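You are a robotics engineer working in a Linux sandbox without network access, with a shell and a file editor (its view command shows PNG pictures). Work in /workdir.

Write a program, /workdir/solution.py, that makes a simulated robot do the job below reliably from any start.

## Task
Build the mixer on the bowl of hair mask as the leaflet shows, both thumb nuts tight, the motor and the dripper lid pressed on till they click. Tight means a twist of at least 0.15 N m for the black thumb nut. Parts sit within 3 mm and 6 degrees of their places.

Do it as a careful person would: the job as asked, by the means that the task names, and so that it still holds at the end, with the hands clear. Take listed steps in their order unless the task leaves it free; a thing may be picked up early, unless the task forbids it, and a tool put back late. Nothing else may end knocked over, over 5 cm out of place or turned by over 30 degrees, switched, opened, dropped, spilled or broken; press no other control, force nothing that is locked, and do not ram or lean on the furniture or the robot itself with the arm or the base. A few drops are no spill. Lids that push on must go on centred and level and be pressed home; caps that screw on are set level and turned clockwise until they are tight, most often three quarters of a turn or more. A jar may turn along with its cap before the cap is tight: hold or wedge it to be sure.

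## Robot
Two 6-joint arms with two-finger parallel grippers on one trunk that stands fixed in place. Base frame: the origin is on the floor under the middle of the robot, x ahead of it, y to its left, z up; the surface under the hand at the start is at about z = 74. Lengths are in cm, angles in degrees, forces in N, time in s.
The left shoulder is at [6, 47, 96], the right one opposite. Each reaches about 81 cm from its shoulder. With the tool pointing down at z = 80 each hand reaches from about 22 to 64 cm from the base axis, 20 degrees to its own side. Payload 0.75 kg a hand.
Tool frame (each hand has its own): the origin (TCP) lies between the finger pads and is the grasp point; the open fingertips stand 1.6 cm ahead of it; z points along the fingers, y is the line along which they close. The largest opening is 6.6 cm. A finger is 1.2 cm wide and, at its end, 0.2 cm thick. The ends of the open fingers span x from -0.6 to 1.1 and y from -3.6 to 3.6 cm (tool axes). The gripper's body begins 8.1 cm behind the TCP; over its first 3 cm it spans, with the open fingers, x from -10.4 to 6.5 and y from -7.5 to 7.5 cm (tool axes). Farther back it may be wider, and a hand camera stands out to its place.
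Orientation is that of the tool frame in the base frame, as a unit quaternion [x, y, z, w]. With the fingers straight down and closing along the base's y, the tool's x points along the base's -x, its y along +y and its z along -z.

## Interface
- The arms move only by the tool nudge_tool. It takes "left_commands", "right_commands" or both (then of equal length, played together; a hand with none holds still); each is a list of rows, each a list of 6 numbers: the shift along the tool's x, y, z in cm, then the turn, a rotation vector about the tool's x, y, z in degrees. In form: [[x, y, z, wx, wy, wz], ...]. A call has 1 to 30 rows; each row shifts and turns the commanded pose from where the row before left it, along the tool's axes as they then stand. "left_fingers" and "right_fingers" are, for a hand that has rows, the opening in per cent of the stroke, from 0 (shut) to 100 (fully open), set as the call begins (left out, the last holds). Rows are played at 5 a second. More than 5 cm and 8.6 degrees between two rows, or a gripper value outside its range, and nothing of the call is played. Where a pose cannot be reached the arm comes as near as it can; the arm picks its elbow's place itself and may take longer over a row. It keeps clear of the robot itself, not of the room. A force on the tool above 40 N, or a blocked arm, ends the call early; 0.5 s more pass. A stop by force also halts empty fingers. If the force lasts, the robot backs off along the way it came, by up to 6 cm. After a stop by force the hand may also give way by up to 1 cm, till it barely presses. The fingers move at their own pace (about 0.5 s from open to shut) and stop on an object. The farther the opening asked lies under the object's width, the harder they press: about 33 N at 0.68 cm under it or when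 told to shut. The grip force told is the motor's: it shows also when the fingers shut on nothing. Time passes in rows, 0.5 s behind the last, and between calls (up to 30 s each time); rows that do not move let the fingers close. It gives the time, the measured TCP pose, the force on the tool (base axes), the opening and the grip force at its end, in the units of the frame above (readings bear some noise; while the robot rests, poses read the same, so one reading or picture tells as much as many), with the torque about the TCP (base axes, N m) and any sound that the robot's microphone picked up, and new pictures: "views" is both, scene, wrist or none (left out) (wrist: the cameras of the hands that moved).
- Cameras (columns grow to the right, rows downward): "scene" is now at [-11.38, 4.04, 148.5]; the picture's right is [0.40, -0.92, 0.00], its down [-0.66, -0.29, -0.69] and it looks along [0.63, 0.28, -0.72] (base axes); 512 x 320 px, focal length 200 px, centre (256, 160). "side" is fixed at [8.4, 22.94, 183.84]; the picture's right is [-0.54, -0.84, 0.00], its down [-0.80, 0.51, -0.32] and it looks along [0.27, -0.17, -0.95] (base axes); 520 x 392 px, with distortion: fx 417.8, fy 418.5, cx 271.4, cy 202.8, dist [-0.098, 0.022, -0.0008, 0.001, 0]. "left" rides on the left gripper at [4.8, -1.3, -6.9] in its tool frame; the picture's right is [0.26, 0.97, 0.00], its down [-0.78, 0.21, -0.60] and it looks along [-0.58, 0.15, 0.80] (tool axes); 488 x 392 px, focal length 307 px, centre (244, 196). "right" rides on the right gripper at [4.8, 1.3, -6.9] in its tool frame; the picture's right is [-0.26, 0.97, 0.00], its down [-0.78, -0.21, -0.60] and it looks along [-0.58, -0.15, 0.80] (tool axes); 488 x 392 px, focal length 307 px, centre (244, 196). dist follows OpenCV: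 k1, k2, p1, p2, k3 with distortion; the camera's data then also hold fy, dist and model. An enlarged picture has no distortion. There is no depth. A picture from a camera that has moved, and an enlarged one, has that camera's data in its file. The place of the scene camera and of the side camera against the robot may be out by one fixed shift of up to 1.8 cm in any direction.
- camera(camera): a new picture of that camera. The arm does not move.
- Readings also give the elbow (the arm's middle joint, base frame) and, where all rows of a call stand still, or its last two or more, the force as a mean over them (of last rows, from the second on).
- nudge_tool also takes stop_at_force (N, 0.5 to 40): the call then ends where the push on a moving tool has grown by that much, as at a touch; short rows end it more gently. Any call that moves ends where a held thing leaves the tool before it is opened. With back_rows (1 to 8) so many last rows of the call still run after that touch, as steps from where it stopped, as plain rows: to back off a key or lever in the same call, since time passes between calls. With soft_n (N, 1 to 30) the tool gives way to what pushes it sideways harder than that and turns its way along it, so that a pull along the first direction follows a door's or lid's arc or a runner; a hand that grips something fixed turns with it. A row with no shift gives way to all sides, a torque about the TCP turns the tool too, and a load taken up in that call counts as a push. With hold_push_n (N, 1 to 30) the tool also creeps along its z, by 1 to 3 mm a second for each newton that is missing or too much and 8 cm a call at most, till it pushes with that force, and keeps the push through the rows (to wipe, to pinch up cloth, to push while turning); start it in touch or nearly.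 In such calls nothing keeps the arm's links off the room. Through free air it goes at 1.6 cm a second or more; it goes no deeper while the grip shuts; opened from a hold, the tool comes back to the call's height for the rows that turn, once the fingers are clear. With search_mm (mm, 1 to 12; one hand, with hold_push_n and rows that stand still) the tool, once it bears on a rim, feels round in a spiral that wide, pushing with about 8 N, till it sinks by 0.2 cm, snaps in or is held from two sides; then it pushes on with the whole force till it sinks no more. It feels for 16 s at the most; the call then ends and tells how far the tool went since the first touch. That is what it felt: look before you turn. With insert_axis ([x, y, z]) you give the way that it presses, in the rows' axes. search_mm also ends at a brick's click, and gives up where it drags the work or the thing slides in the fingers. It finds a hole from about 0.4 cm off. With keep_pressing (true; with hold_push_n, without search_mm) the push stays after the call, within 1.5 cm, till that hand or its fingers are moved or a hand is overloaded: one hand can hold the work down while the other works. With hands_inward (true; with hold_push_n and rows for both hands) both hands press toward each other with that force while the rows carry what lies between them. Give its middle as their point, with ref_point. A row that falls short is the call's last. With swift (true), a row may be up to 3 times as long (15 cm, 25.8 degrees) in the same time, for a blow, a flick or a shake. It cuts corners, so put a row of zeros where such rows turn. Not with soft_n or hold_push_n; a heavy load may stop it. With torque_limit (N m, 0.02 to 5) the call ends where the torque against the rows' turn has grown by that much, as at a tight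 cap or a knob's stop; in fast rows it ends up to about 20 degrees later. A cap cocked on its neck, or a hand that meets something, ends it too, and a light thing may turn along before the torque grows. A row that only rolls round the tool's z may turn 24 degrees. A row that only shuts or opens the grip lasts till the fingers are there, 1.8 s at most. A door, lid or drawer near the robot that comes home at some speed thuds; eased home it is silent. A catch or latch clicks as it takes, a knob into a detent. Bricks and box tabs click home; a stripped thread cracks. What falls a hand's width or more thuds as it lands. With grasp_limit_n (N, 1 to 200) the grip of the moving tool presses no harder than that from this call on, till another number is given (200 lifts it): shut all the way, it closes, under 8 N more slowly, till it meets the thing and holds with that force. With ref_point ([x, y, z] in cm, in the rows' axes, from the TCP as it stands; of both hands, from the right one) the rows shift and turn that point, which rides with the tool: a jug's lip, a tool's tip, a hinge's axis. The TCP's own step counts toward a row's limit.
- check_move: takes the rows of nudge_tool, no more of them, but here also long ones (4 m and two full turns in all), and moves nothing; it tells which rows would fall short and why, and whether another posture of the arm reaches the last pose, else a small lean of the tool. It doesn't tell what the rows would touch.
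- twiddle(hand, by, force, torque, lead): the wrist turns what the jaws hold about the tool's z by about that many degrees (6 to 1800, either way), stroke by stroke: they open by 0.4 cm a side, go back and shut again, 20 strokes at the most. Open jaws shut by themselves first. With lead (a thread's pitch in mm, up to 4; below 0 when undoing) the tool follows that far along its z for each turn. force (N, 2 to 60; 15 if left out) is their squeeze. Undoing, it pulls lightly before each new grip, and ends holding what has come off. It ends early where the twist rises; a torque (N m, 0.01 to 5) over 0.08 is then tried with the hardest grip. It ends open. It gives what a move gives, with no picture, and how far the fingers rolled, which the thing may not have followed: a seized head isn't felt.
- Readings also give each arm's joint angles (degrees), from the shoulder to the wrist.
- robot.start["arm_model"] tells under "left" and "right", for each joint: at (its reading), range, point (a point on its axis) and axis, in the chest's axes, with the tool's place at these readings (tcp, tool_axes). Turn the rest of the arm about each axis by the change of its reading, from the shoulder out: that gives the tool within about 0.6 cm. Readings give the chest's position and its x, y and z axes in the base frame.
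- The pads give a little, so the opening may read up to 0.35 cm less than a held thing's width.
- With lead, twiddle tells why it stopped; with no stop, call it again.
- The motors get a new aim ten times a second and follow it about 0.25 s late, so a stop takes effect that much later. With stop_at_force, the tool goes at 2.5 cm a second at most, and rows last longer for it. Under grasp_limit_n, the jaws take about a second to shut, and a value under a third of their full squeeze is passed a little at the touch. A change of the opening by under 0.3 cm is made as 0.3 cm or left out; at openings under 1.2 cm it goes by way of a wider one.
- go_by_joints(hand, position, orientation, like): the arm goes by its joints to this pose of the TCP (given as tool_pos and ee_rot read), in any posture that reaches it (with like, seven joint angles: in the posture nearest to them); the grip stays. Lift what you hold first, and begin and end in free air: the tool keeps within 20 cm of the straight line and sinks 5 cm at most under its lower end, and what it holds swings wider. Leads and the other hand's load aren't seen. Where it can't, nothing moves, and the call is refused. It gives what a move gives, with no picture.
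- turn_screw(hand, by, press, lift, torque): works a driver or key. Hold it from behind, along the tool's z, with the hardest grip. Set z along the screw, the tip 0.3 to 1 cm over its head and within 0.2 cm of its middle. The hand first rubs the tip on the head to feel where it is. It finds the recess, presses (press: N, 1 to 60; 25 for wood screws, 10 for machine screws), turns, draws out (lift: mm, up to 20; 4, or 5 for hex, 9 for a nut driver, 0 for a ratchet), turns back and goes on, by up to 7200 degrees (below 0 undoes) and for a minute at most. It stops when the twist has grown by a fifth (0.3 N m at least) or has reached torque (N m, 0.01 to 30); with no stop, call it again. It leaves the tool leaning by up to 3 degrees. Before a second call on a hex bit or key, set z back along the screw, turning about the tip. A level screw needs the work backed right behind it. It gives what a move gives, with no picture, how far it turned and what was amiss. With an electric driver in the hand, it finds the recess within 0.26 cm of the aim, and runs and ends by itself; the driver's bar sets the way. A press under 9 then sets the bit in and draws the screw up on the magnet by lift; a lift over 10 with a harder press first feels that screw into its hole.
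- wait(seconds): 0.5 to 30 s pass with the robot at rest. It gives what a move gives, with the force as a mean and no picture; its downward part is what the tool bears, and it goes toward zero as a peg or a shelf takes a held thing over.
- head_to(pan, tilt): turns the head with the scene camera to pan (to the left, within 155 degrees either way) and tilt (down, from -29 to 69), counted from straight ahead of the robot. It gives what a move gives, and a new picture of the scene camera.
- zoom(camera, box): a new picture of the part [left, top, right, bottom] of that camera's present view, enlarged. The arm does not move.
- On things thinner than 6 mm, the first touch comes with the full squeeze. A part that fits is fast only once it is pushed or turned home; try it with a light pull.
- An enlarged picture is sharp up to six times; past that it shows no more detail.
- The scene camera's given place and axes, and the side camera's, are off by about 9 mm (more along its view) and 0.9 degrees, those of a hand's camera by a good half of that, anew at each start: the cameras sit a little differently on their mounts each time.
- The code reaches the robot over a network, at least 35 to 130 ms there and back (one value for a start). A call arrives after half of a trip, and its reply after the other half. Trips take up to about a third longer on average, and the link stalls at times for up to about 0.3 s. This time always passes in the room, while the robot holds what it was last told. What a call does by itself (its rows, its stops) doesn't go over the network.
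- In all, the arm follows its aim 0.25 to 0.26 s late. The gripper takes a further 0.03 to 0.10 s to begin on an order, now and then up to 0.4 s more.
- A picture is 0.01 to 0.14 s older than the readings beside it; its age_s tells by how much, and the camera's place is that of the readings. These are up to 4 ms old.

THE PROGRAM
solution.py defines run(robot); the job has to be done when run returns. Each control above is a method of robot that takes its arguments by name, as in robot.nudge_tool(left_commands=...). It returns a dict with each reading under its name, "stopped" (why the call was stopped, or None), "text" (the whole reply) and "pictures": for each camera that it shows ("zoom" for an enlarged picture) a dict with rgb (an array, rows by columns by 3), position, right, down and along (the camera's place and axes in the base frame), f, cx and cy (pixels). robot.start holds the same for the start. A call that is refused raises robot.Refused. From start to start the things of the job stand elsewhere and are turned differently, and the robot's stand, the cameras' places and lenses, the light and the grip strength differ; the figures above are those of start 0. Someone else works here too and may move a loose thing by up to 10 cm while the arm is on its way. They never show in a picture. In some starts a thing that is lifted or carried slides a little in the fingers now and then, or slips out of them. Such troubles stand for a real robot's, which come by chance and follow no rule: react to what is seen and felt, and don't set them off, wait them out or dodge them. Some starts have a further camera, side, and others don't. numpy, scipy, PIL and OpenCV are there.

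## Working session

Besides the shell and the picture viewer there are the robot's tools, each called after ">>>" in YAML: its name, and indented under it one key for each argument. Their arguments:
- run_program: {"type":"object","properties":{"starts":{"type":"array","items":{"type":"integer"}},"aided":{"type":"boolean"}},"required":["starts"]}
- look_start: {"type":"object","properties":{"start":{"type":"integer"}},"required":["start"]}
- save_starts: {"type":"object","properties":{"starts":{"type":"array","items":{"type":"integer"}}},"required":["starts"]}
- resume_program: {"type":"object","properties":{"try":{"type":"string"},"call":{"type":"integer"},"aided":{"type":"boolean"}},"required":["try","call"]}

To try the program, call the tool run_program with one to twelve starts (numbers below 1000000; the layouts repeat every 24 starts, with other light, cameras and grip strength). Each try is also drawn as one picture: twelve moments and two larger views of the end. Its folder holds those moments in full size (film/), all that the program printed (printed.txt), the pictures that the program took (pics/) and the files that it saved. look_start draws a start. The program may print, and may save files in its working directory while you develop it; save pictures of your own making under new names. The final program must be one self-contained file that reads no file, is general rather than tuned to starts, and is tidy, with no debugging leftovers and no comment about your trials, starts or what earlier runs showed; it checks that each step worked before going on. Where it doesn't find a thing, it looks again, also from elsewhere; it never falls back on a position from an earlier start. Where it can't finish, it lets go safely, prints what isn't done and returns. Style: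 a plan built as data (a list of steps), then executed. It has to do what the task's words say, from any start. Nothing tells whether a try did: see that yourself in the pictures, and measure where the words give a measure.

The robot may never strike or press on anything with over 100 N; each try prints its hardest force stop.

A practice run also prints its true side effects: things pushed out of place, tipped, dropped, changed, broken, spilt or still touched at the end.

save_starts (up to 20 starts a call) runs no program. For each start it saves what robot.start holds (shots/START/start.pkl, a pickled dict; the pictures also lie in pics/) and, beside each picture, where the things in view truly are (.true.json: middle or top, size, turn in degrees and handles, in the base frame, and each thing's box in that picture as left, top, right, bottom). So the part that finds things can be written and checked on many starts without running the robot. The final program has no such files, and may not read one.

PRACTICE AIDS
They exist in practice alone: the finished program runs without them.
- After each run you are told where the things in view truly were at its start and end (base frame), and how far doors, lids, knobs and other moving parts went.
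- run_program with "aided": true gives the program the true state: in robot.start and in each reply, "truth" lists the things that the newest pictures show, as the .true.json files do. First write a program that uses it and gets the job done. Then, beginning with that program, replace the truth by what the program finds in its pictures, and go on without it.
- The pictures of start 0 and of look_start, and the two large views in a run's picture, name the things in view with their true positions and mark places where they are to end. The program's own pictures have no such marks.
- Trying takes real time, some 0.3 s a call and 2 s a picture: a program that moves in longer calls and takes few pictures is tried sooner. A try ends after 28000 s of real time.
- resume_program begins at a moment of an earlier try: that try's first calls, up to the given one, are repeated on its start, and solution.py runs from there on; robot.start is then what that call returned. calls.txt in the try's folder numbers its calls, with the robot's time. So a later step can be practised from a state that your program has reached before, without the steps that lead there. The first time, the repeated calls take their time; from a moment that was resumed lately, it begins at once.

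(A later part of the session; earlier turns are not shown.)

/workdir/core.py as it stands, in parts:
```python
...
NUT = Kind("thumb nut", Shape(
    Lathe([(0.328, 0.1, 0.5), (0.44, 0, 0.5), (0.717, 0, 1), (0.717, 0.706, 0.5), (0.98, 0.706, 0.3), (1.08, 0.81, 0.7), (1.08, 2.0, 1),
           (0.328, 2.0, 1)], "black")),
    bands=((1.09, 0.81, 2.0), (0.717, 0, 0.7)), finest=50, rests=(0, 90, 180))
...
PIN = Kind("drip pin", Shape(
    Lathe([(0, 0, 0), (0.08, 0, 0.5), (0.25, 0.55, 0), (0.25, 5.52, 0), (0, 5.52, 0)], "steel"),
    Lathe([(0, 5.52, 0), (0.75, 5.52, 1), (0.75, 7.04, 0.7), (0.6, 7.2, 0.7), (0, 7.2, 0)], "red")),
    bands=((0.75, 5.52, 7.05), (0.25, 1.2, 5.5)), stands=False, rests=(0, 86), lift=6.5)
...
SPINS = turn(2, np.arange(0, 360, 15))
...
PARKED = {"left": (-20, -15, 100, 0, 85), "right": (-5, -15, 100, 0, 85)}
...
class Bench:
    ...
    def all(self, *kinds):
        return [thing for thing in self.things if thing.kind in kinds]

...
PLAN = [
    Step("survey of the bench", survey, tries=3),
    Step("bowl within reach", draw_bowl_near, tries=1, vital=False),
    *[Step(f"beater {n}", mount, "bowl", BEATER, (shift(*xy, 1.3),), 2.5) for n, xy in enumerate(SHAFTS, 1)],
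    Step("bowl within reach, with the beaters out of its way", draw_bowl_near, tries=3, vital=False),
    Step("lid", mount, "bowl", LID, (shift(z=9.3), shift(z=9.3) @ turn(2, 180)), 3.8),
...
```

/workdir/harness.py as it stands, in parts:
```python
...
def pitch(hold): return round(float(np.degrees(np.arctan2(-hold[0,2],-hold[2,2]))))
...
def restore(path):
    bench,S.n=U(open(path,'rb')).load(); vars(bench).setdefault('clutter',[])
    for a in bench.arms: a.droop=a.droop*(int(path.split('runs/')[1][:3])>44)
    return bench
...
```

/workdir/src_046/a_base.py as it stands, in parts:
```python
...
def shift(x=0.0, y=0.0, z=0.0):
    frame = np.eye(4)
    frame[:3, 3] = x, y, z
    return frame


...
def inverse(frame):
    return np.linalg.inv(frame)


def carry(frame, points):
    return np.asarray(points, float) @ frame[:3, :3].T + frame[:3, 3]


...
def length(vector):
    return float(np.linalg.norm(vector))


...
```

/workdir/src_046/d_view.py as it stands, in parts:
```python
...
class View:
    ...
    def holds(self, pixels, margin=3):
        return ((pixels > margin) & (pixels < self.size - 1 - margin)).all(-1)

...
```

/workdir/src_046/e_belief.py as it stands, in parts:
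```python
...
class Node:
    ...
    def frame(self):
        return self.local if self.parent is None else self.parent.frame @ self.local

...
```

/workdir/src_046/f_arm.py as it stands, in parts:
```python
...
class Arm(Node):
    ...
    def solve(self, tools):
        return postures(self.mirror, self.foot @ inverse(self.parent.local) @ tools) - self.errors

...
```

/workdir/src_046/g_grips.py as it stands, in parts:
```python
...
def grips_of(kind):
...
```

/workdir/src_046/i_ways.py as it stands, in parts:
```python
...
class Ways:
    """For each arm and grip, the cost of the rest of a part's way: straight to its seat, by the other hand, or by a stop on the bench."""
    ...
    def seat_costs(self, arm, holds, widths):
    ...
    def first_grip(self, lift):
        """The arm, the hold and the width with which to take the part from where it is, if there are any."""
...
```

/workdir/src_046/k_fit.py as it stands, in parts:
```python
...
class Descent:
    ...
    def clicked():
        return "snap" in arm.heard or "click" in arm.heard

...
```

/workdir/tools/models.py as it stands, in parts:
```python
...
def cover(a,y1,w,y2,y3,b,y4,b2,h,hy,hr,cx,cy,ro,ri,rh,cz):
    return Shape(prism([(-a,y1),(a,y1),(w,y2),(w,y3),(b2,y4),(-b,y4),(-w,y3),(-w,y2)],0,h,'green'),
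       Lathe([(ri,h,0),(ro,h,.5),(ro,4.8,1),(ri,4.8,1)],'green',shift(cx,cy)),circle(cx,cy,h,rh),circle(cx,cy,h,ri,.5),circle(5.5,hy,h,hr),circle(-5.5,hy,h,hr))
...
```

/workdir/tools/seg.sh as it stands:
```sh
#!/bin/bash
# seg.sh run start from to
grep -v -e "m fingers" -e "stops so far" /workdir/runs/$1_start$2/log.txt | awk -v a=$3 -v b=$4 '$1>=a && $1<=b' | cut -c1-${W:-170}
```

```bash
cd /workdir && W=170 tools/seg.sh 046 72 441 452 | grep -v spot| tail -12; W=170 tools/seg.sh 046 56 468 472;  ls runs/046_start56/m | awk -F_ '$1>=452 && $1<=480' | tr '\n' ' '; sed -n '466,473p' runs/046_start56/calls.txt
```

```text
 441   m r thumb nut score 0.68 seen 208 step [-0.02  0.02  0.    0.02 -0.08 -1.03] chi 0 true [ 0.13 -0.45  0.03] tilt 0.0/0
 441 IDENT thumb nut [37.13 -1.75 75.83] tilt 0 true [ 0.13 -0.45  0.03] 0
 441 PICK left thumb nut pitch 0 w 2.18 at [37.13 -1.75 75.83]
 441  travel right [ -5. -15. 100.   0.  85.  90.] short -0.3
 442  travel left [58. 57. 47. -1. 78. -0.] short -0.4
 444   m l thumb nut score 0.61 seen 214 step [-0.04 -0.06  0.1   0.24  0.14  1.96] chi 4 true [ 0.12 -0.52  0.04] tilt 0.2/0
 447   settle [-0.05  0.03 -0.15  0.42  0.2   0.08]
 449   fingers left 0 -> 2.03 32.3
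 451   m l thumb nut score 0.55 seen 245 step [-0.    0.03  0.1  -0.12  0.04  0.19] chi 1 true [ 0.14 -0.53  0.01] tilt 0.3/0
 451 PASS left [180, 180, -165, 180, 180, -165, -150, 165]
 451  travel left [ 47.  16.  83.  61.  45. -12.] short -0.3
 452  travel right [ 32.  22. 118. 133.  90.   9.] short -0.5
 468 PUT DOWN right
 468  travel right [39. 48. 65. 47. 67. 75.] short -0.2
 471   moved red drip pin [40.9, -0.5, 78.9] -53.0 -> [27.1, 1.1, 71.2] -67.0
 471   fingers right 2.5 -> 2.53 0.0
 472   moved red drip pin [27.1, 1.1, 71.2] -67.0 -> [15.5, 16.4, 5.3] 2.0
 472    ! nudge_tool  ['heard: thud']
 472  travel right [20. 48. 47.  5. 70. 46.] short -0.1
0452_drippin.jpg 0457_drippin.jpg 0458_thumbnut.jpg 0474_miss_drippin.jpg 0477_thumbnut.jpg 0480_thumbnut.jpg 466 935.9 s nudge_tool
467 939.1 s nudge_tool
468 941.3 s nudge_tool
469 946.5 s nudge_tool
470 948.6 s nudge_tool
471 950.0 s nudge_tool
472 951.6 s nudge_tool
473 955.0 s nudge_tool
```

```bash
cd /workdir && for s in 75 66 53 79 78; do echo == $s; for n in $(grep -e MISHAP runs/046_start$s/log.txt | grep -v -e "nut . tight" -e LOST | awk '{print $1}'); do W=150 tools/seg.sh 046 $s $((n-4)) $n | grep -v -e spot | tail -5; echo; done; done 2>&1 | head -90
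```

```text
== 75
  86 PICK left beater pitch 45 w 0.6 at [36.8  15.9  75.57]
  86  travel left [ 61.  63.  51. -27. 103. -31.] short 1.6
  86 MISHAP beater 1: no free way for the left arm
  86 STEP beater 1
  86  travel left [32. 30. 71. 14. 84. 35.] short -0.4

 130 PICK left beater pitch -45 w 0.6 at [36.81 15.89 75.48]
 130  travel left [ 63.  63.  50. -29. 104. 152.] short 1.7
 130 MISHAP beater 2: no free way for the left arm
 130 STEP beater 2
 130  travel left [ 32.  41.  52.   8. 101. -22.] short -0.2

 145   m FAIL l beater score 0.22 seen 141 step [ 0.46  0.19 -0.88 -8.05  3.12 -4.33] chi 17 true [0.21 0.23 1.02] tilt 89.9/75
 145   m FAIL l beater score 0.25 seen 138 step [ 0.57  0.3  -0.95 -6.61  1.31 -0.01] chi 13 true [0.21 0.23 1.02] tilt 89.9/75
 145   m FAIL l beater score 0.23 seen 162 step [  0.28  -0.13  -1.17 -14.66  -0.49   1.9 ] chi 3 true [0.21 0.23 1.02] tilt 89.9/75
 145   m FAIL l beater score 0.37 seen 125 step [  0.82   0.47  -1.42  34.71 -43.14  12.38] chi 12 true [0.21 0.23 1.02] tilt 89.9/75
 145 MISHAP beater 2: the beater can't be made out in the hand

1027 ASKEW 3.4 bowl -38.6 lid 144.7 [('mixer bowl', 145.0), ('bowl lid', 145.0)]
1027 CHECKPOINT lid still square call 1027 real 4010 cpu 300 robot 1912.5
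1027  travel left [-20. -15. 100.   0.  85. -90.] short -0.4
1028  travel right [ -5. -15. 100.   0.  85. -40.] short 0.2
1029 MISHAP The mixer is built.

== 66
 615   settle [ 0.15 -0.1   0.22 -0.31 -0.17  0.03]
 617   fingers left 0 -> 0.0 26.1
 618   fingers left 3.2 -> 3.19 0.1
 619 MISHAP thumb nut 2: the fingers did not get the thumb nut

 889   fingers left 0 -> 3.65 32.6
 890   fingers right 4.5 -> 4.46 0.0
 892   m l dripper score 0.52 seen 233 step [ 0.03  0.03  0.01 -0.12  0.04  0.05] chi 0 true [0.06 0.6  0.05] tilt 65.6/65
 892  travel right [ -5. -15. 100.   0.  85.  77.] short 1.6
 892 MISHAP dripper: no free way for the right arm

1076   m l beater score 0.48 seen 51 step [-0.07 -0.35 -0.08  0.81 -0.44 -6.4 ] chi 1 true [-0.21  0.6   0.05] tilt 1.2/1
1076 ASKEW 0.0 bowl 58.7 lid 58.7 [('mixer bowl', 58.0), ('bowl lid', 58.0)]
1076 CHECKPOINT lid still square call 1076 real 3706 cpu 249 robot 1933.0
1076  travel left [-20. -15. 100.   0.  85. -90.] short -0.4
1077 MISHAP The mixer is built.

== 53
 253   m FAIL l bush score 0.01 seen 255 step [ 0.02  0.02 -0.04  0.01 -0.01 -0.12] chi 0 true [ 2.44 -9.15  0.08] tilt 0.8/0
 253   m FAIL l bush score 0.01 seen 255 step [ 0.02  0.02 -0.04  0.    0.01  0.1 ] chi 0 true [ 2.44 -9.15  0.08] tilt 0.8/0
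 253   m FAIL l bush score 0.01 seen 255 step [-0.04  0.06 -0.09  0.01 -0.02  0.11] chi 0 true [ 2.44 -9.15  0.08] tilt 0.8/0
 253 MISHAP bush 2: the bush is not where it was thought to be
 253  travel left [-20. -15. 100.   0.  85.  45.] short -0.4

 939   settle [-0.08 -0.18  0.06 -0.22 -0.16 -0.34]
 940   sink to 0.83 at 1.25 aside [ 0.31 -0.13] off [ 0.15 -0.11  0.   -0.49 -0.16  0.3 ] F [0.1, 1.4, 12.0] gap 3.65
 942 MISHAP dripper: the dripper does not go on

1142   m FAIL l beater score 0.26 seen 90 step [  0.54  -0.03  -0.09  -3.02  -1.68 -15.28] chi 36 true [-0.94 -0.18  0.04] tilt 0.2/3
1142 ASKEW -0.5 bowl 68.5 lid -112.0 [('mixer bowl', 58.0), ('bowl lid', -112.0)]
1142 CHECKPOINT lid still square call 1142 real 5096 cpu 496 robot 2139.5
1142  travel left [-20. -15. 100.   0.  85. -90.] short -0.4
1143 MISHAP The mixer is built.

== 79
 899   fingers right 0 -> 0.0 25.3
 900   fingers right 2.5 -> 2.5 0.0
 901 MISHAP drip pin: the fingers did not get the drip pin
 901 STEP drip pin
 901  travel right [ -5. -15. 100.   0.  85.  56.] short -0.2

 956 ASKEW -1.9 bowl 46.6 lid 44.7 [('mixer bowl', 45.0), ('bowl lid', 44.0)]
 956 CHECKPOINT lid still square call 956 real 3674 cpu 260 robot 1692.8
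 956  travel left [-20. -15. 100.   0.  85. -90.] short -0.4
 957  travel right [ -5. -15. 100.   0.  85.  60.] short -0.4
 958 MISHAP The mixer is built.

== 78
  79   m FAIL l beater score 0.21 seen 163 step [-0.1  -0.09 -0.13 -0.17  0.63  2.48] chi 6 true [ 38.08 -28.34   0.42] tilt 107.2/89
  79   m FAIL l beater score 0.21 seen 163 step [-0.11 -0.1  -0.11 -0.27  0.75  2.45] chi 2 true [ 38.08 -28.34   0.42] tilt 107.2/89
  79   m FAIL l beater score 0.21 seen 163 step [-0.15 -0.12 -0.07 -1.44  0.97  1.56] chi 2 true [ 38.08 -28.34   0.42] tilt 107.2/89
  79 MISHAP beater 1: the beater is not where it was thought to be
  79  travel left [-20. -15. 100.   0.  85.  31.] short -0.2

 188  travel right [ 14.  28.  84.   6.  85. -14.] short -0.1
 190  travel right [ 28.   7. 117.  -2.  72. -27.] short -0.1
 192 MISHAP beater 2: the beater is not to be found
 192  travel right [ -5. -15. 100.   0.  85. -27.] short -0.4

 267  travel right [ 14.  28.  84.   6.  85. -14.] short -0.1
 269  travel right [ 28.   7. 117.  -2.  72. -27.] short -0.1
 271 MISHAP beater 2: the beater is not to be found
 271  travel right [ -5. -15. 100.   0.  85. -27.] short -0.4
```

```bash
cd /workdir && cat > /tmp/d1.py <<'EOF'
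import sys; sys.path.insert(0,'/workdir')
from harness import *
for s in (49,79,65,72,74,75,66,53,40,78):
    b=restore('/workdir/runs/046_start%d/ck/dripper lid clicked.pkl'%s)
    for a in b.arms: a.joints=np.r_[PARKED[a.side],0.]
    step=[p for p in PLAN if p.name=='drip pin'][0]; pin=b.all(PIN)[0]
    w=Ways(b,pin,step,b.fitted['dripper lid']); arm,hold,width=w.first_grip(6.5)
    ax=carry(hold,(0,0,6.3)); 
    print(s,arm.side,pitch(hold),width,'head mid in tool',ax,arm.solve(pin.frame@inverse(hold)).round(), 'dripper',b.fitted['dripper lid'].centre)
g=grips_of(PIN)
for h,w,c in zip(g.holds[:,0],g.width,g.cost):
    if w>1 and abs(pitch(h))<=90: print(pitch(h),carry(h,(0,0,6.3)),'%.2f'%c,end=' | ')
EOF
python3 /tmp/d1.py; grep -h -e "PICK.*drip pin" -e "FIT.*drip pin" runs/046_start*/log.txt | cut -c1-60 | tr '\n' ';'
```

```text
49 right 75 1.5 head mid in tool [0.83 0.   1.44] [  15.   54.   81.   89.   66. -132.] dripper [44.   19.07 88.62]
79 right 75 1.5 head mid in tool [0.83 0.   1.44] [  11.   58.   73.   83.   75. -128.] dripper [51.2  14.81 88.6 ]
65 right -30 1.5 head mid in tool [0.02 0.   1.58] [22. 53. 55. 29. 73. 89.] dripper [36.4  23.96 88.66]
72 right 75 1.5 head mid in tool [0.83 0.   1.44] [ 48.  59.  69. -81.  73. 130.] dripper [41.55 19.39 88.63]
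74 right 45 1.5 head mid in tool [0.69 0.   1.69] [ 41.  53.  62. -48.  72. 105.] dripper [36.78 14.6  88.6 ]
75 right -30 1.5 head mid in tool [0.02 0.   1.58] [10. 51. 60. 29. 68. 89.] dripper [49.82 19.5  88.63]
66 right -30 1.5 head mid in tool [0.02 0.   1.58] [20. 53. 56. 31. 72. 84.] dripper [54.56 18.17 88.68]
53 right 30 1.5 head mid in tool [0.57 0.   1.58] [ 33.  41.  78.  12.  32. -19.] dripper [38.13 25.16 88.66]
40 left 105 1.5 head mid in tool [-0.26  0.    1.45] [ 55.  49.  72.  12.  44. -27.] dripper [39.37 27.29 88.67]
78 right 30 1.5 head mid in tool [0.57 0.   1.58] [34. 41. 78. -2. 33. 10.] dripper [37.4  27.9  88.55]
-90 [0.31 0.   0.7 ] 0.70 | -90 [0.88 0.   0.7 ] 1.12 | -90 [-0.25  0.    0.7 ] 1.06 | -75 [0.31 0.   0.7 ] 0.69 | -75 [0.86 0.   0.55] 1.06 | -75 [-0.23  0.    1.44] 1.40 | -60 [0.31 0.   0.69] 0.68 | -60 [0.8  0.   0.41] 0.91 | -60 [-0.18  0.    1.58] 1.40 | -45 [-0.09  0.    1.69] 1.63 | -45 [0.51 0.   0.89] 0.65 | -30 [0.31 0.   0.89] 0.65 | -30 [0.02 0.   1.58] 1.31 | -30 [0.02 0.   1.78] 1.87 | -15 [0.16 0.   1.63] 1.40 | -15 [0.16 0.   1.83] 1.96 | -15 [0.38 0.   0.81] 0.65 | 0 [0.3  0.   1.65] 1.45 | 0 [0.3  0.   1.85] 2.06 | 0 [0.3 0.  0.8] 0.65 | 15 [0.44 0.   1.63] 1.40 | 15 [0.44 0.   1.83] 1.96 | 15 [0.22 0.   0.81] 0.65 | 30 [0.29 0.   0.89] 0.65 | 30 [0.57 0.   1.58] 1.31 | 30 [0.57 0.   1.78] 1.87 | 45 [0.69 0.   1.69] 1.63 | 45 [0.09 0.   0.89] 0.65 | 60 [-0.2   0.    0.41] 0.77 | 60 [0.78 0.   1.58] 1.27 | 60 [0.04 0.   0.55] 0.65 | 75 [0.29 0.   0.7 ] 0.70 | 75 [-0.26  0.    0.55] 0.93 | 75 [0.83 0.   1.44] 1.31 | 90 [0.29 0.   0.7 ] 0.70 | 90 [-0.28  0.    0.7 ] 1.06 | 90 [0.85 0.   0.7 ] 1.12 |  553 PICK right drip pin pitch 45 w 1.5 at [ 55.84 -12.52  7; 888 PICK left drip pin pitch 75 w 1.5 at [35.92 -0.52 75.38;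 901 FIT left drip pin pitch 73; 848 PICK right drip pin pitch -75 w 1.5 at [ 55.11 -15.    ; 867 PICK right drip pin pitch 75 w 1.5 at [ 55.3  -14.67  7; 877 FIT right drip pin pitch 67; 905 FIT right drip pin pitch 85;1030 PICK right drip pin pitch 30 w 1.5 at [ 55.43 -12.46  7;1086 FIT left drip pin pitch 1; 444 PICK right drip pin pitch -45 w 1.5 at [ 60.36 -12.45  ; 957 PICK right drip pin pitch -75 w 1.5 at [ 55.06 -15.76  ; 968 FIT right drip pin pitch -76; 986 PICK right drip pin pitch 30 w 1.5 at [ 55.6  -16.75  7;1041 FIT left drip pin pitch 15;1020 PICK right drip pin pitch 75 w 1.5 at [ 57.46 -18.74  7;1032 FIT right drip pin pitch 75; 804 PICK right drip pin pitch 45 w 1.5 at [ 56.73 -21.11  7; 816 FIT right drip pin pitch 45; 914 PICK right drip pin pitch 30 w 1.5 at [ 61.14 -27.17  7; 973 FIT left drip pin pitch 1;1116 PICK right drip pin pitch 30 w 1.5 at [ 55.49 -12.02  7;1172 FIT left drip pin pitch -15; 891 PICK right drip pin pitch -75 w 1.5 at [ 56.06 -17.28  ; 910 PICK right drip pin pitch -75 w 1.5 at [ 56.43 -16.72  ; 919 FIT right drip pin pitch -77;
```

```bash
cd /workdir && cat > /tmp/d2.py <<'EOF'
import sys; sys.path.insert(0,'/workdir')
from harness import *
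b=restore('/workdir/runs/046_start72/ck/cover.pkl')
for a in b.arms: a.joints=np.r_[PARKED[a.side],0.]
step=[p for p in PLAN if p.name=='thumb nut 1'][0]; nut=min(b.all(NUT),key=lambda t:length(t.centre-(37,-1.7,75.8)))
w=Ways(b,nut,step,b.fitted['lid']); g=w.grips
for k in range(len(g.width)):
    if abs(pitch(g.holds[k,0]))<10: print(k,pitch(g.holds[k,0]),g.holds[k,0][:3,3],g.width[k],'%.2f'%g.cost[k],[round(float(w.rest[a][k]),2) for a in b.arms])
arm,hold,width=w.first_grip(3); print(arm.side,hold[:3,3])
for dz in (-0.3,-0.2,-0.1,0,0.1,0.2,0.3):
  print(dz,[round(float(w.seat_costs(arm,(shift(dx,0,dz)@hold@SPINS)[None],np.array([width])).min()),2) for dx in (-0.2,0,0.2)])
EOF
python3 /tmp/d2.py
```

```text
31 0 [-0.   0.   3.1] 2.18 2.02 [0.3, inf]
32 0 [-0.    0.    2.31] 2.18 0.84 [0.5, inf]
33 0 [-0.   0.   2.9] 2.18 1.44 [0.31, inf]
left [-0.    0.    2.31]
-0.3 [1.0, 0.98, 0.96]
-0.2 [0.75, 0.74, 0.73]
-0.1 [0.6, 0.6, 0.59]
0 [0.5, 0.5, 0.49]
0.1 [0.43, 0.43, 0.42]
0.2 [0.38, 0.37, 0.38]
0.3 [0.35, 0.35, 0.36]
```

```bash
cd /workdir && ls && wc -l src/*.py && cat src/a_base.py src/f_arm.py
```

```text
__pycache__
core.py
dev.py
dev_wrapper.py
exp0.py
exp1.py
exp2.py
harness.py
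kin0.py
pics
runs
shots
solution.py
src
src_041
src_042
src_046
start0
tools
v
   128 src/a_base.py
   199 src/b_solids.py
   150 src/c_parts.py
   225 src/d_view.py
   146 src/e_belief.py
   261 src/f_arm.py
   133 src/g_grips.py
   103 src/h_spot.py
   260 src/h_table.py
   204 src/h_takestock.py
   192 src/i_ways.py
   181 src/j_hands.py
   281 src/k_fit.py
   248 src/m_job.py
  2711 total
from collections import Counter
from contextlib import contextmanager, suppress
from dataclasses import dataclass, field
from functools import cache
from itertools import islice, product

import cv2
import numpy as np
from scipy.spatial import ConvexHull, cKDTree
from scipy.spatial.transform import Rotation

cv2.setNumThreads(1)


class Mishap(Exception):
    """A step went wrong in a way that another try may mend."""


class Lost(Mishap):
    """A thing is not where it was thought to be."""

    def __init__(self, thing):
        super().__init__(f"the {thing.kind.name} is not where it was thought to be")
        self.thing = thing


# ---------------------------------------------------------------- frames (cm, degrees)

UP = np.array([0.0, 0.0, 1.0])
TABLE_Z = 74.0
BOARD_Z = 74.8


def turn(axis, degrees):
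    """Rotation about x, y or z (0, 1, 2) as a 4 x 4 frame; an array of angles gives a stack."""
    angle = np.radians(degrees)
    frame = np.zeros(np.shape(angle) + (4, 4))
    i, j = (axis + 1) % 3, (axis + 2) % 3
    frame[..., axis, axis] = frame[..., 3, 3] = 1
    frame[..., i, i] = frame[..., j, j] = np.cos(angle)
    frame[..., j, i] = np.sin(angle)
    frame[..., i, j] = -np.sin(angle)
    return frame


def shift(x=0.0, y=0.0, z=0.0):
    frame = np.eye(4)
    frame[:3, 3] = x, y, z
    return frame


def make_frame(rotation, position):
    frame = np.eye(4)
    frame[:3, :3], frame[:3, 3] = rotation, position
    return frame


def inverse(frame):
    return np.linalg.inv(frame)


def carry(frame, points):
    return np.asarray(points, float) @ frame[:3, :3].T + frame[:3, 3]


def unit(vectors):
    return vectors / np.maximum(np.linalg.norm(vectors, axis=-1, keepdims=True), 1e-12)


def length(vector):
    return float(np.linalg.norm(vector))


def cross(a, b):
    return a[..., [1, 2, 0]] * b[..., [2, 0, 1]] - a[..., [2, 0, 1]] * b[..., [1, 2, 0]]


def rotation_of(vector):
    return cv2.Rodrigues(np.radians(np.asarray(vector, float)))[0]


def vector_of(rotation):
    return Rotation.from_matrix(rotation).as_rotvec(degrees=True)


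def turn_between(a, b):
    """The shortest rotation vector that takes direction a to direction b."""
    axis = cross(unit(a), unit(b))
    return unit(axis) * np.degrees(np.arctan2(length(axis), unit(a) @ unit(b)))


def nudged(frame, step, pivot=None):
    """The frame shifted by step[:3] and turned by step[3:] about a pivot, all in outer axes."""
    pivot = frame[:3, 3] if pivot is None else pivot
    rotation = rotation_of(step[3:])
    return make_frame(rotation @ frame[:3, :3], rotation @ (frame[:3, 3] - pivot) + pivot + step[:3])


def difference(frame, other, point=(0, 0, 0)):
    """Shift of a body point and turn that lead from other to frame."""
    return np.r_[carry(frame, point) - carry(other, point), vector_of(frame[:3, :3] @ other[:3, :3].T)]


def tilt_of(frame):
    return float(np.degrees(np.arccos(np.clip(frame[2, 2], -1, 1))))


def yaw_of(frame):
    return float(np.degrees(np.arctan2(frame[1, 0] - frame[0, 1], frame[0, 0] + frame[1, 1])))


def wrap(degrees, period=360.0):
    return (degrees + period / 2) % period - period / 2


def levelled(frame):
    return shift(*frame[:3, 3]) @ turn(2, yaw_of(frame))


def cheapest(costs):
    return np.unravel_index(np.argmin(costs), np.shape(costs))


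def ring(radius, count, phase=0.0):
    angles = np.radians(phase + np.arange(count) * 360 / count)
    return radius * np.c_[np.cos(angles), np.sin(angles)]


# ---------------------------------------------------------------- an arm

LOWEST = np.array([-100.0, -60.0, 20.0, -168.0, 12.0, -168.0])
HIGHEST = np.array([150.0, 69.6, 150.0, 168.0, 123.0, 168.0])
FRICTION = np.array([0.135, 0.2, 0.15, 0.15, 0.16, 0.135])   # degrees by which each joint trails its aim
BINDING = np.array([0, 0.53, 0.53, 0, 0, 0])                 # and so much more for each degree that it sags
SAG = np.array([[0, 0.0097, 0, 0, 0, 0],                     # degrees to the centimetre of lever: of the elbow,
                [0, 0.0097, 0.0075, 0, 0, 0],                # the wrist
                [0, 0.0097, 0.0075, 0.044, 0.02, 0]])        # and the hand
STIFFNESS = np.array([43.0, 265.0, 227.0, 10.4, 37.0, 10.4])   # N m to the radian
FLANGE = shift(20) @ turn(1, 90)
UPPER_ARM = np.hypot(6, 30)
REACH = 58.0   # from the shoulder to the wrist, with the elbow not quite straight
STILL = [0.0] * 6


def linkage(mirror, joints):
    """Frames of the six joints and of the tool, for one posture or a stack of them."""
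    q = np.moveaxis(joints, -1, 0)
    waist = shift(6, -47 * mirror, 96) @ turn(2, mirror * q[0])
    shoulder = waist @ turn(1, q[1])
    elbow = shoulder @ shift(6, 0, 30) @ turn(1, q[2] - 90)
    forearm = elbow @ shift(30) @ turn(0, mirror * q[3])
    wrist = forearm @ turn(1, q[4])
    roll = wrist @ turn(0, mirror * q[5])
    return waist, shoulder, elbow, forearm, wrist, roll, roll @ FLANGE


def postures(mirror, tools):
    """Joint angles that give the tool frames. Where a frame is too far, the elbow comes out straight."""
    x, y, z = np.moveaxis(tools[..., :3, 3] - 20 * tools[..., :3, 2] - (6, -47 * mirror, 96), -1, 0)
    heading, span = np.degrees(np.arctan2(y, x)), np.sqrt(x * x + y * y + z * z)
    lift = np.degrees(np.arccos(np.clip((UPPER_ARM ** 2 + span ** 2 - 900) / (2 * UPPER_ARM * span), -1, 1)))
    fold = np.degrees(np.arccos(np.clip((UPPER_ARM ** 2 + 900 - span ** 2) / (60 * UPPER_ARM), -1, 1)))
    kink = np.degrees(np.arctan2(6, 30))
    shoulder, elbow = np.degrees(np.arctan2(np.hypot(x, y), z)) - lift - kink, 180 - fold + kink
    rest = turn(1, 90 - shoulder - elbow) @ turn(2, -heading) @ tools @ turn(1, -90)
    forearm, roll = np.arctan2(rest[..., 1, 0], -rest[..., 2, 0]), np.arctan2(rest[..., 0, 1], rest[..., 0, 2])
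    wrist = np.arccos(np.clip(rest[..., 0, 0], -1, 1))
    return np.stack([mirror * heading, shoulder, elbow, *np.degrees([mirror * forearm, wrist, mirror * roll])], -1)


def strain(joints):
    """How awkward each posture is; infinite beyond the joints' ranges or with the wrist at the trunk."""
    waist, shoulder, elbow = np.radians(np.moveaxis(joints[..., :3], -1, 0))
    wrist_x = 6 + np.cos(waist) * (6 * np.cos(shoulder) + 30 * np.sin(shoulder) + 30 * np.sin(shoulder + elbow))
    room = np.minimum(joints - LOWEST, HIGHEST - joints) / (20, 10, 25, 25, 22, 25)
    room = np.concatenate([room, (wrist_x[..., None] - 22.5) / 5], -1)
    cost = 2 * (np.maximum(1 - room, 0) ** 2).sum(-1) + (joints[..., 3] / 120) ** 2 + (joints[..., 5] / 400) ** 2
    return np.where(room.min(-1) > 0, cost, np.inf)


def camera_frame(picture):
    u, _, v = np.linalg.svd(np.array([picture["right"], picture["down"], picture["along"]], float).T)
    return make_frame(u @ v, picture["position"])


class Arm(Node):
    """An arm as the node of its true tool frame: its six unknowns are the errors of its joints' readings."""

    def __init__(self, robot, belief, side):
        self.robot, self.side, self.mirror = robot, side, 1 if side == "right" else -1
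        self.belief, self.slot, self.errors = belief, belief.enrol(self), np.zeros(6)
        belief.reset(self, np.diag([1.0, 1.2, 1.2, 2.5, 2.0, 3.0]) ** 2)
        self.foot = shift(6, -47 * self.mirror, 96)
        self.parent = Node(belief, None, self.foot, doubt(0.2, 0.2))
        self.note(robot.start)
        self.aim, self.droop, self.load = self.joints.copy(), np.zeros(6), None
        self.adrift, self.heard, self.mate = True, "", None
        self.lens = inverse(linkage(self.mirror, self.joints)[-1]) @ camera_frame(robot.start["pictures"][side])
        self.camera = Node(belief, self, self.lens, doubt(0.4, 0.45))

    # where it is

    def note(self, reply):
        tool = make_frame(Rotation.from_quat(reply[self.side + "_ee_rot"]).as_matrix(), reply[self.side + "_tool_pos"])
        self.joints, self.gap = postures(self.mirror, tool), float(reply[self.side + "_finger_gap"])
        self.reply = reply

    def note_picture(self, picture):
        self.joints = postures(self.mirror, camera_frame(picture) @ inverse(self.lens))

    def correct(self, change):
        self.errors = self.errors + change

    def links(self, joints):
        stand = self.parent.local @ inverse(self.foot)
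        return [stand @ frame for frame in linkage(self.mirror, joints + self.errors)]

    def tool_at(self, joints):
        return self.links(joints)[-1]

    def solve(self, tools):
        return postures(self.mirror, self.foot @ inverse(self.parent.local) @ tools) - self.errors

    @property
    def frame(self):
        return self.tool_at(self.joints)

    @property
    def body(self):
        return hand_shape(round(self.gap, 1)), self.frame

    def hinges(self, joints):
        """The axes of the joints, and a point on each."""
        links = np.array(self.links(joints)[:6])
        return links[np.arange(6), :3, [2, 1, 1, 0, 1, 0]] * np.where([1, 0, 0, 1, 0, 1], self.mirror, 1)[:, None], links[:, :3, 3]

    def own_motion(self, pivot):
        axes, points = self.hinges(self.joints)
        return np.vstack([np.radians(cross(axes, pivot - points)).T, axes.T])

    def limb_balls(self, joints):
        """Balls along the upper arm and the forearm."""
        _, shoulder, elbow, wrist = (frame[..., None, :3, 3] for frame in self.links(joints)[:4])
        share = np.linspace(0, 1, 7)[:, None]
        middles = np.concatenate([shoulder + share * (elbow - shoulder), elbow + share * (wrist - elbow)], -2)
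        return np.concatenate([middles, np.full(middles.shape[:-1] + (1,), 4.5)], -1)

    def raised(self, joints, height):
        """The posture with the tool so much higher, drawn in as far as the reach asks."""
        tool = shift(z=height) @ self.tool_at(joints)
        wrist = carry(tool, (0, 0, -20)) - self.foot[:3, 3]
        spare = np.sqrt(max(REACH ** 2 - wrist[2] ** 2, 1)) / length(wrist[:2])
        return self.solve(shift(*wrist[:2] * min(spare - 1, 0)) @ tool) if height else joints

    # how it moves

    def call(self, control, **arguments):
        reply = getattr(self.robot, control)(**arguments)
        self.heard += "".join(line for line in reply["text"].splitlines() if line.startswith("heard"))
        self.note(reply)
        self.mate.note(reply)
        return reply

    def lead(self, joints, way=0.0):
        """The aim that brings the arm to rest in a posture, against its weight and the friction of joints that turn some way."""
        axes, points = self.hinges(joints)
        masses = np.array([points[2], points[4], carry(self.tool_at(joints), (0, 0, -10))])
        sag = (SAG * cross(axes, masses[:, None] - points)[..., 2]).sum(0)
        return joints + self.droop + sag + way * (FRICTION + BINDING * np.abs(sag))

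    def rows(self, aims, pace):
        """Rows that lead the commanded pose through the aims, joint by joint in step."""
        corners = np.vstack([self.aim, aims])
        fine = np.vstack([np.linspace(a, b, 20, endpoint=False) for a, b in zip(corners, corners[1:])] + [corners[-1]])
        tools = linkage(self.mirror, fine)[-1]
        steps = inverse(tools[:-1]) @ tools[1:]
        effort = np.maximum.reduce([np.linalg.norm(steps[:, :3, 3], axis=1) / 3.5, np.linalg.norm(vector_of(steps[:, :3, :3]), axis=1) / 6.5,
                                    np.abs(np.diff(fine, axis=0)).max(1) / 12]) / pace
        done = np.r_[0, np.cumsum(effort + 1e-9)]
        share = np.linspace(0, 1, int(np.ceil(1.25 * done[-1])) + 1)[1:]
        marks = (share - 0.25 * np.sin(2 * np.pi * share) / (2 * np.pi)) * done[-1]
        stops = np.array([np.interp(marks, done, column) for column in fine.T]).T
        tools = linkage(self.mirror, np.vstack([self.aim, stops]))[-1]
        steps = inverse(tools[:-1]) @ tools[1:]
        return np.c_[steps[:, :3, 3], vector_of(steps[:, :3, :3])].tolist()

    def play(self, rows, gap=None, **options):
        """Sends rows. Returns why they were cut short, if they were."""
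        if gap is not None:
            options[self.side + "_fingers"] = float(np.clip(100 * gap / STROKE, 0, 100))
        for first in range(0, len(rows), 30):
            self.call("nudge_tool", **{self.side + "_commands": rows[first:first + 30]}, **options)
            if self.reply["stopped"]:
                return self.reply["stopped"]
        return None

    def send(self, aims, pace=1.0, rest=0, **options):
        stopped = self.play(self.rows(aims, pace) + [STILL] * rest, **options)
        self.aim = self.joints if stopped else np.array(aims[-1])
        self.adrift = self.adrift or bool(stopped)
        return stopped

    def follow(self, path, pace=1.0, rest=1, free=True, **options):
        """Goes through postures, with each joint's aim set ahead. In free air it learns what droop is left."""
        start = at = self.joints
        aims, way = [self.aim], np.zeros(6)
        for joints in path:
            moving = np.abs(joints - at) > 0.04
            way = np.where(moving, np.sign(joints - at), way)
            if len(aims) == 1:
                aims.append(np.where(moving, self.lead(at, 0.8 * way), self.aim))
            aims.append(np.where(moving, self.lead(joints, way), aims[-1]))
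            at = np.where(moving, joints, at)
        stopped = self.send(aims[1:], pace, rest, **options)
        if not stopped and np.abs(at - self.joints).max() > 8:
            self.adrift, stopped = True, "fell short"
        if free and not stopped:
            miss = np.clip(at - self.joints, -0.6, 0.6)
            self.droop += np.where(np.abs(self.joints - start) > 0.1, 0.3, 0.25) * np.abs(way) * miss
        return stopped

    def line(self, goal, step=1.0):
        """Postures along the straight way from where the tool is to a goal frame."""
        start = self.frame
        way = difference(goal, start)
        count = int(max(length(way[:3]) / step, length(way[3:]) / 5)) + 1
        return self.solve(np.array([nudged(start, way * k / count) for k in range(1, count + 1)]))

    def glide(self, goal, pace=0.5, **options):
        return self.follow(self.line(goal), pace, **options)

    def settle(self, goal, point=(0, 0, 0), within=0.05, tries=3):
        """Corrects the pose until a point of the tool is over its place."""
        droop = self.droop.copy()
        for attempt in range(tries):
            miss = difference(goal, self.frame, point)
            if length(miss[:2]) < within and abs(miss[2]) < 3 * within and length(miss[3:]) < 16 * within:
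                break
            self.glide(goal)
            if length(difference(goal, self.frame, point)[:3]) > (1.2 if attempt else 2.0):
                self.droop = droop
                self.relax()
                raise Mishap(f"the {self.side} hand is held up")

    def press(self, goal, way, force, point):
        """Aims at a goal, and so far beyond it that a blocked tool pushes along way with the force (N)."""
        joints = self.solve(goal)
        onward = self.solve(shift(*way) @ goal) - joints
        torque = np.degrees(self.own_motion(carry(self.frame, point))[:3].T) @ way * force / 100
        return self.send([self.lead(joints, np.sign(onward) * (np.abs(onward) > 0.1)) + np.degrees(torque / STIFFNESS)], 0.25, 1)

    def roll(self, degrees, step=24.0, rest=0, **options):
        """Turns the hand about its own axis, clockwise for positive degrees."""
        count = int(np.ceil(abs(degrees) / step))
        stopped = self.play([STILL] * ("gap" in options) + [[0, 0, 0, 0, 0, degrees / count]] * count + [STILL] * rest, **options)
        self.aim = self.joints if stopped else self.aim + np.r_[0, 0, 0, 0, 0, self.mirror * degrees]
        self.adrift = self.adrift or bool(stopped)
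        return stopped

    @property
    def rolled(self):
        return self.mirror * self.joints[5]

    def relax(self):
        return self.send([self.lead(self.joints)], 0.5)

    def anchor(self):
        """After a stop the commanded pose is not known exactly: sets it anew. For free air only."""
        if self.adrift:
            tool = linkage(self.mirror, self.joints)[-1]
            self.aim, self.adrift = self.joints, False
            with suppress(self.robot.Refused):
                self.call("go_by_joints", hand=self.side, position=tool[:3, 3].tolist(), like=np.insert(self.joints, 2, 0).tolist(),
                          orientation=Rotation.from_matrix(tool[:3, :3]).as_quat().tolist())

    @property
    def push(self):
        """The upward force on the tool."""
        return self.reply[self.side + "_force"][2]

    @property
    def twist(self):
        """The torque against a clockwise turn of a hand that points down."""
        return self.reply[self.side + "_ft_torque"][2]

    def fingers(self, gap, **options):
        return self.play([STILL] * 3, gap, **options)
```

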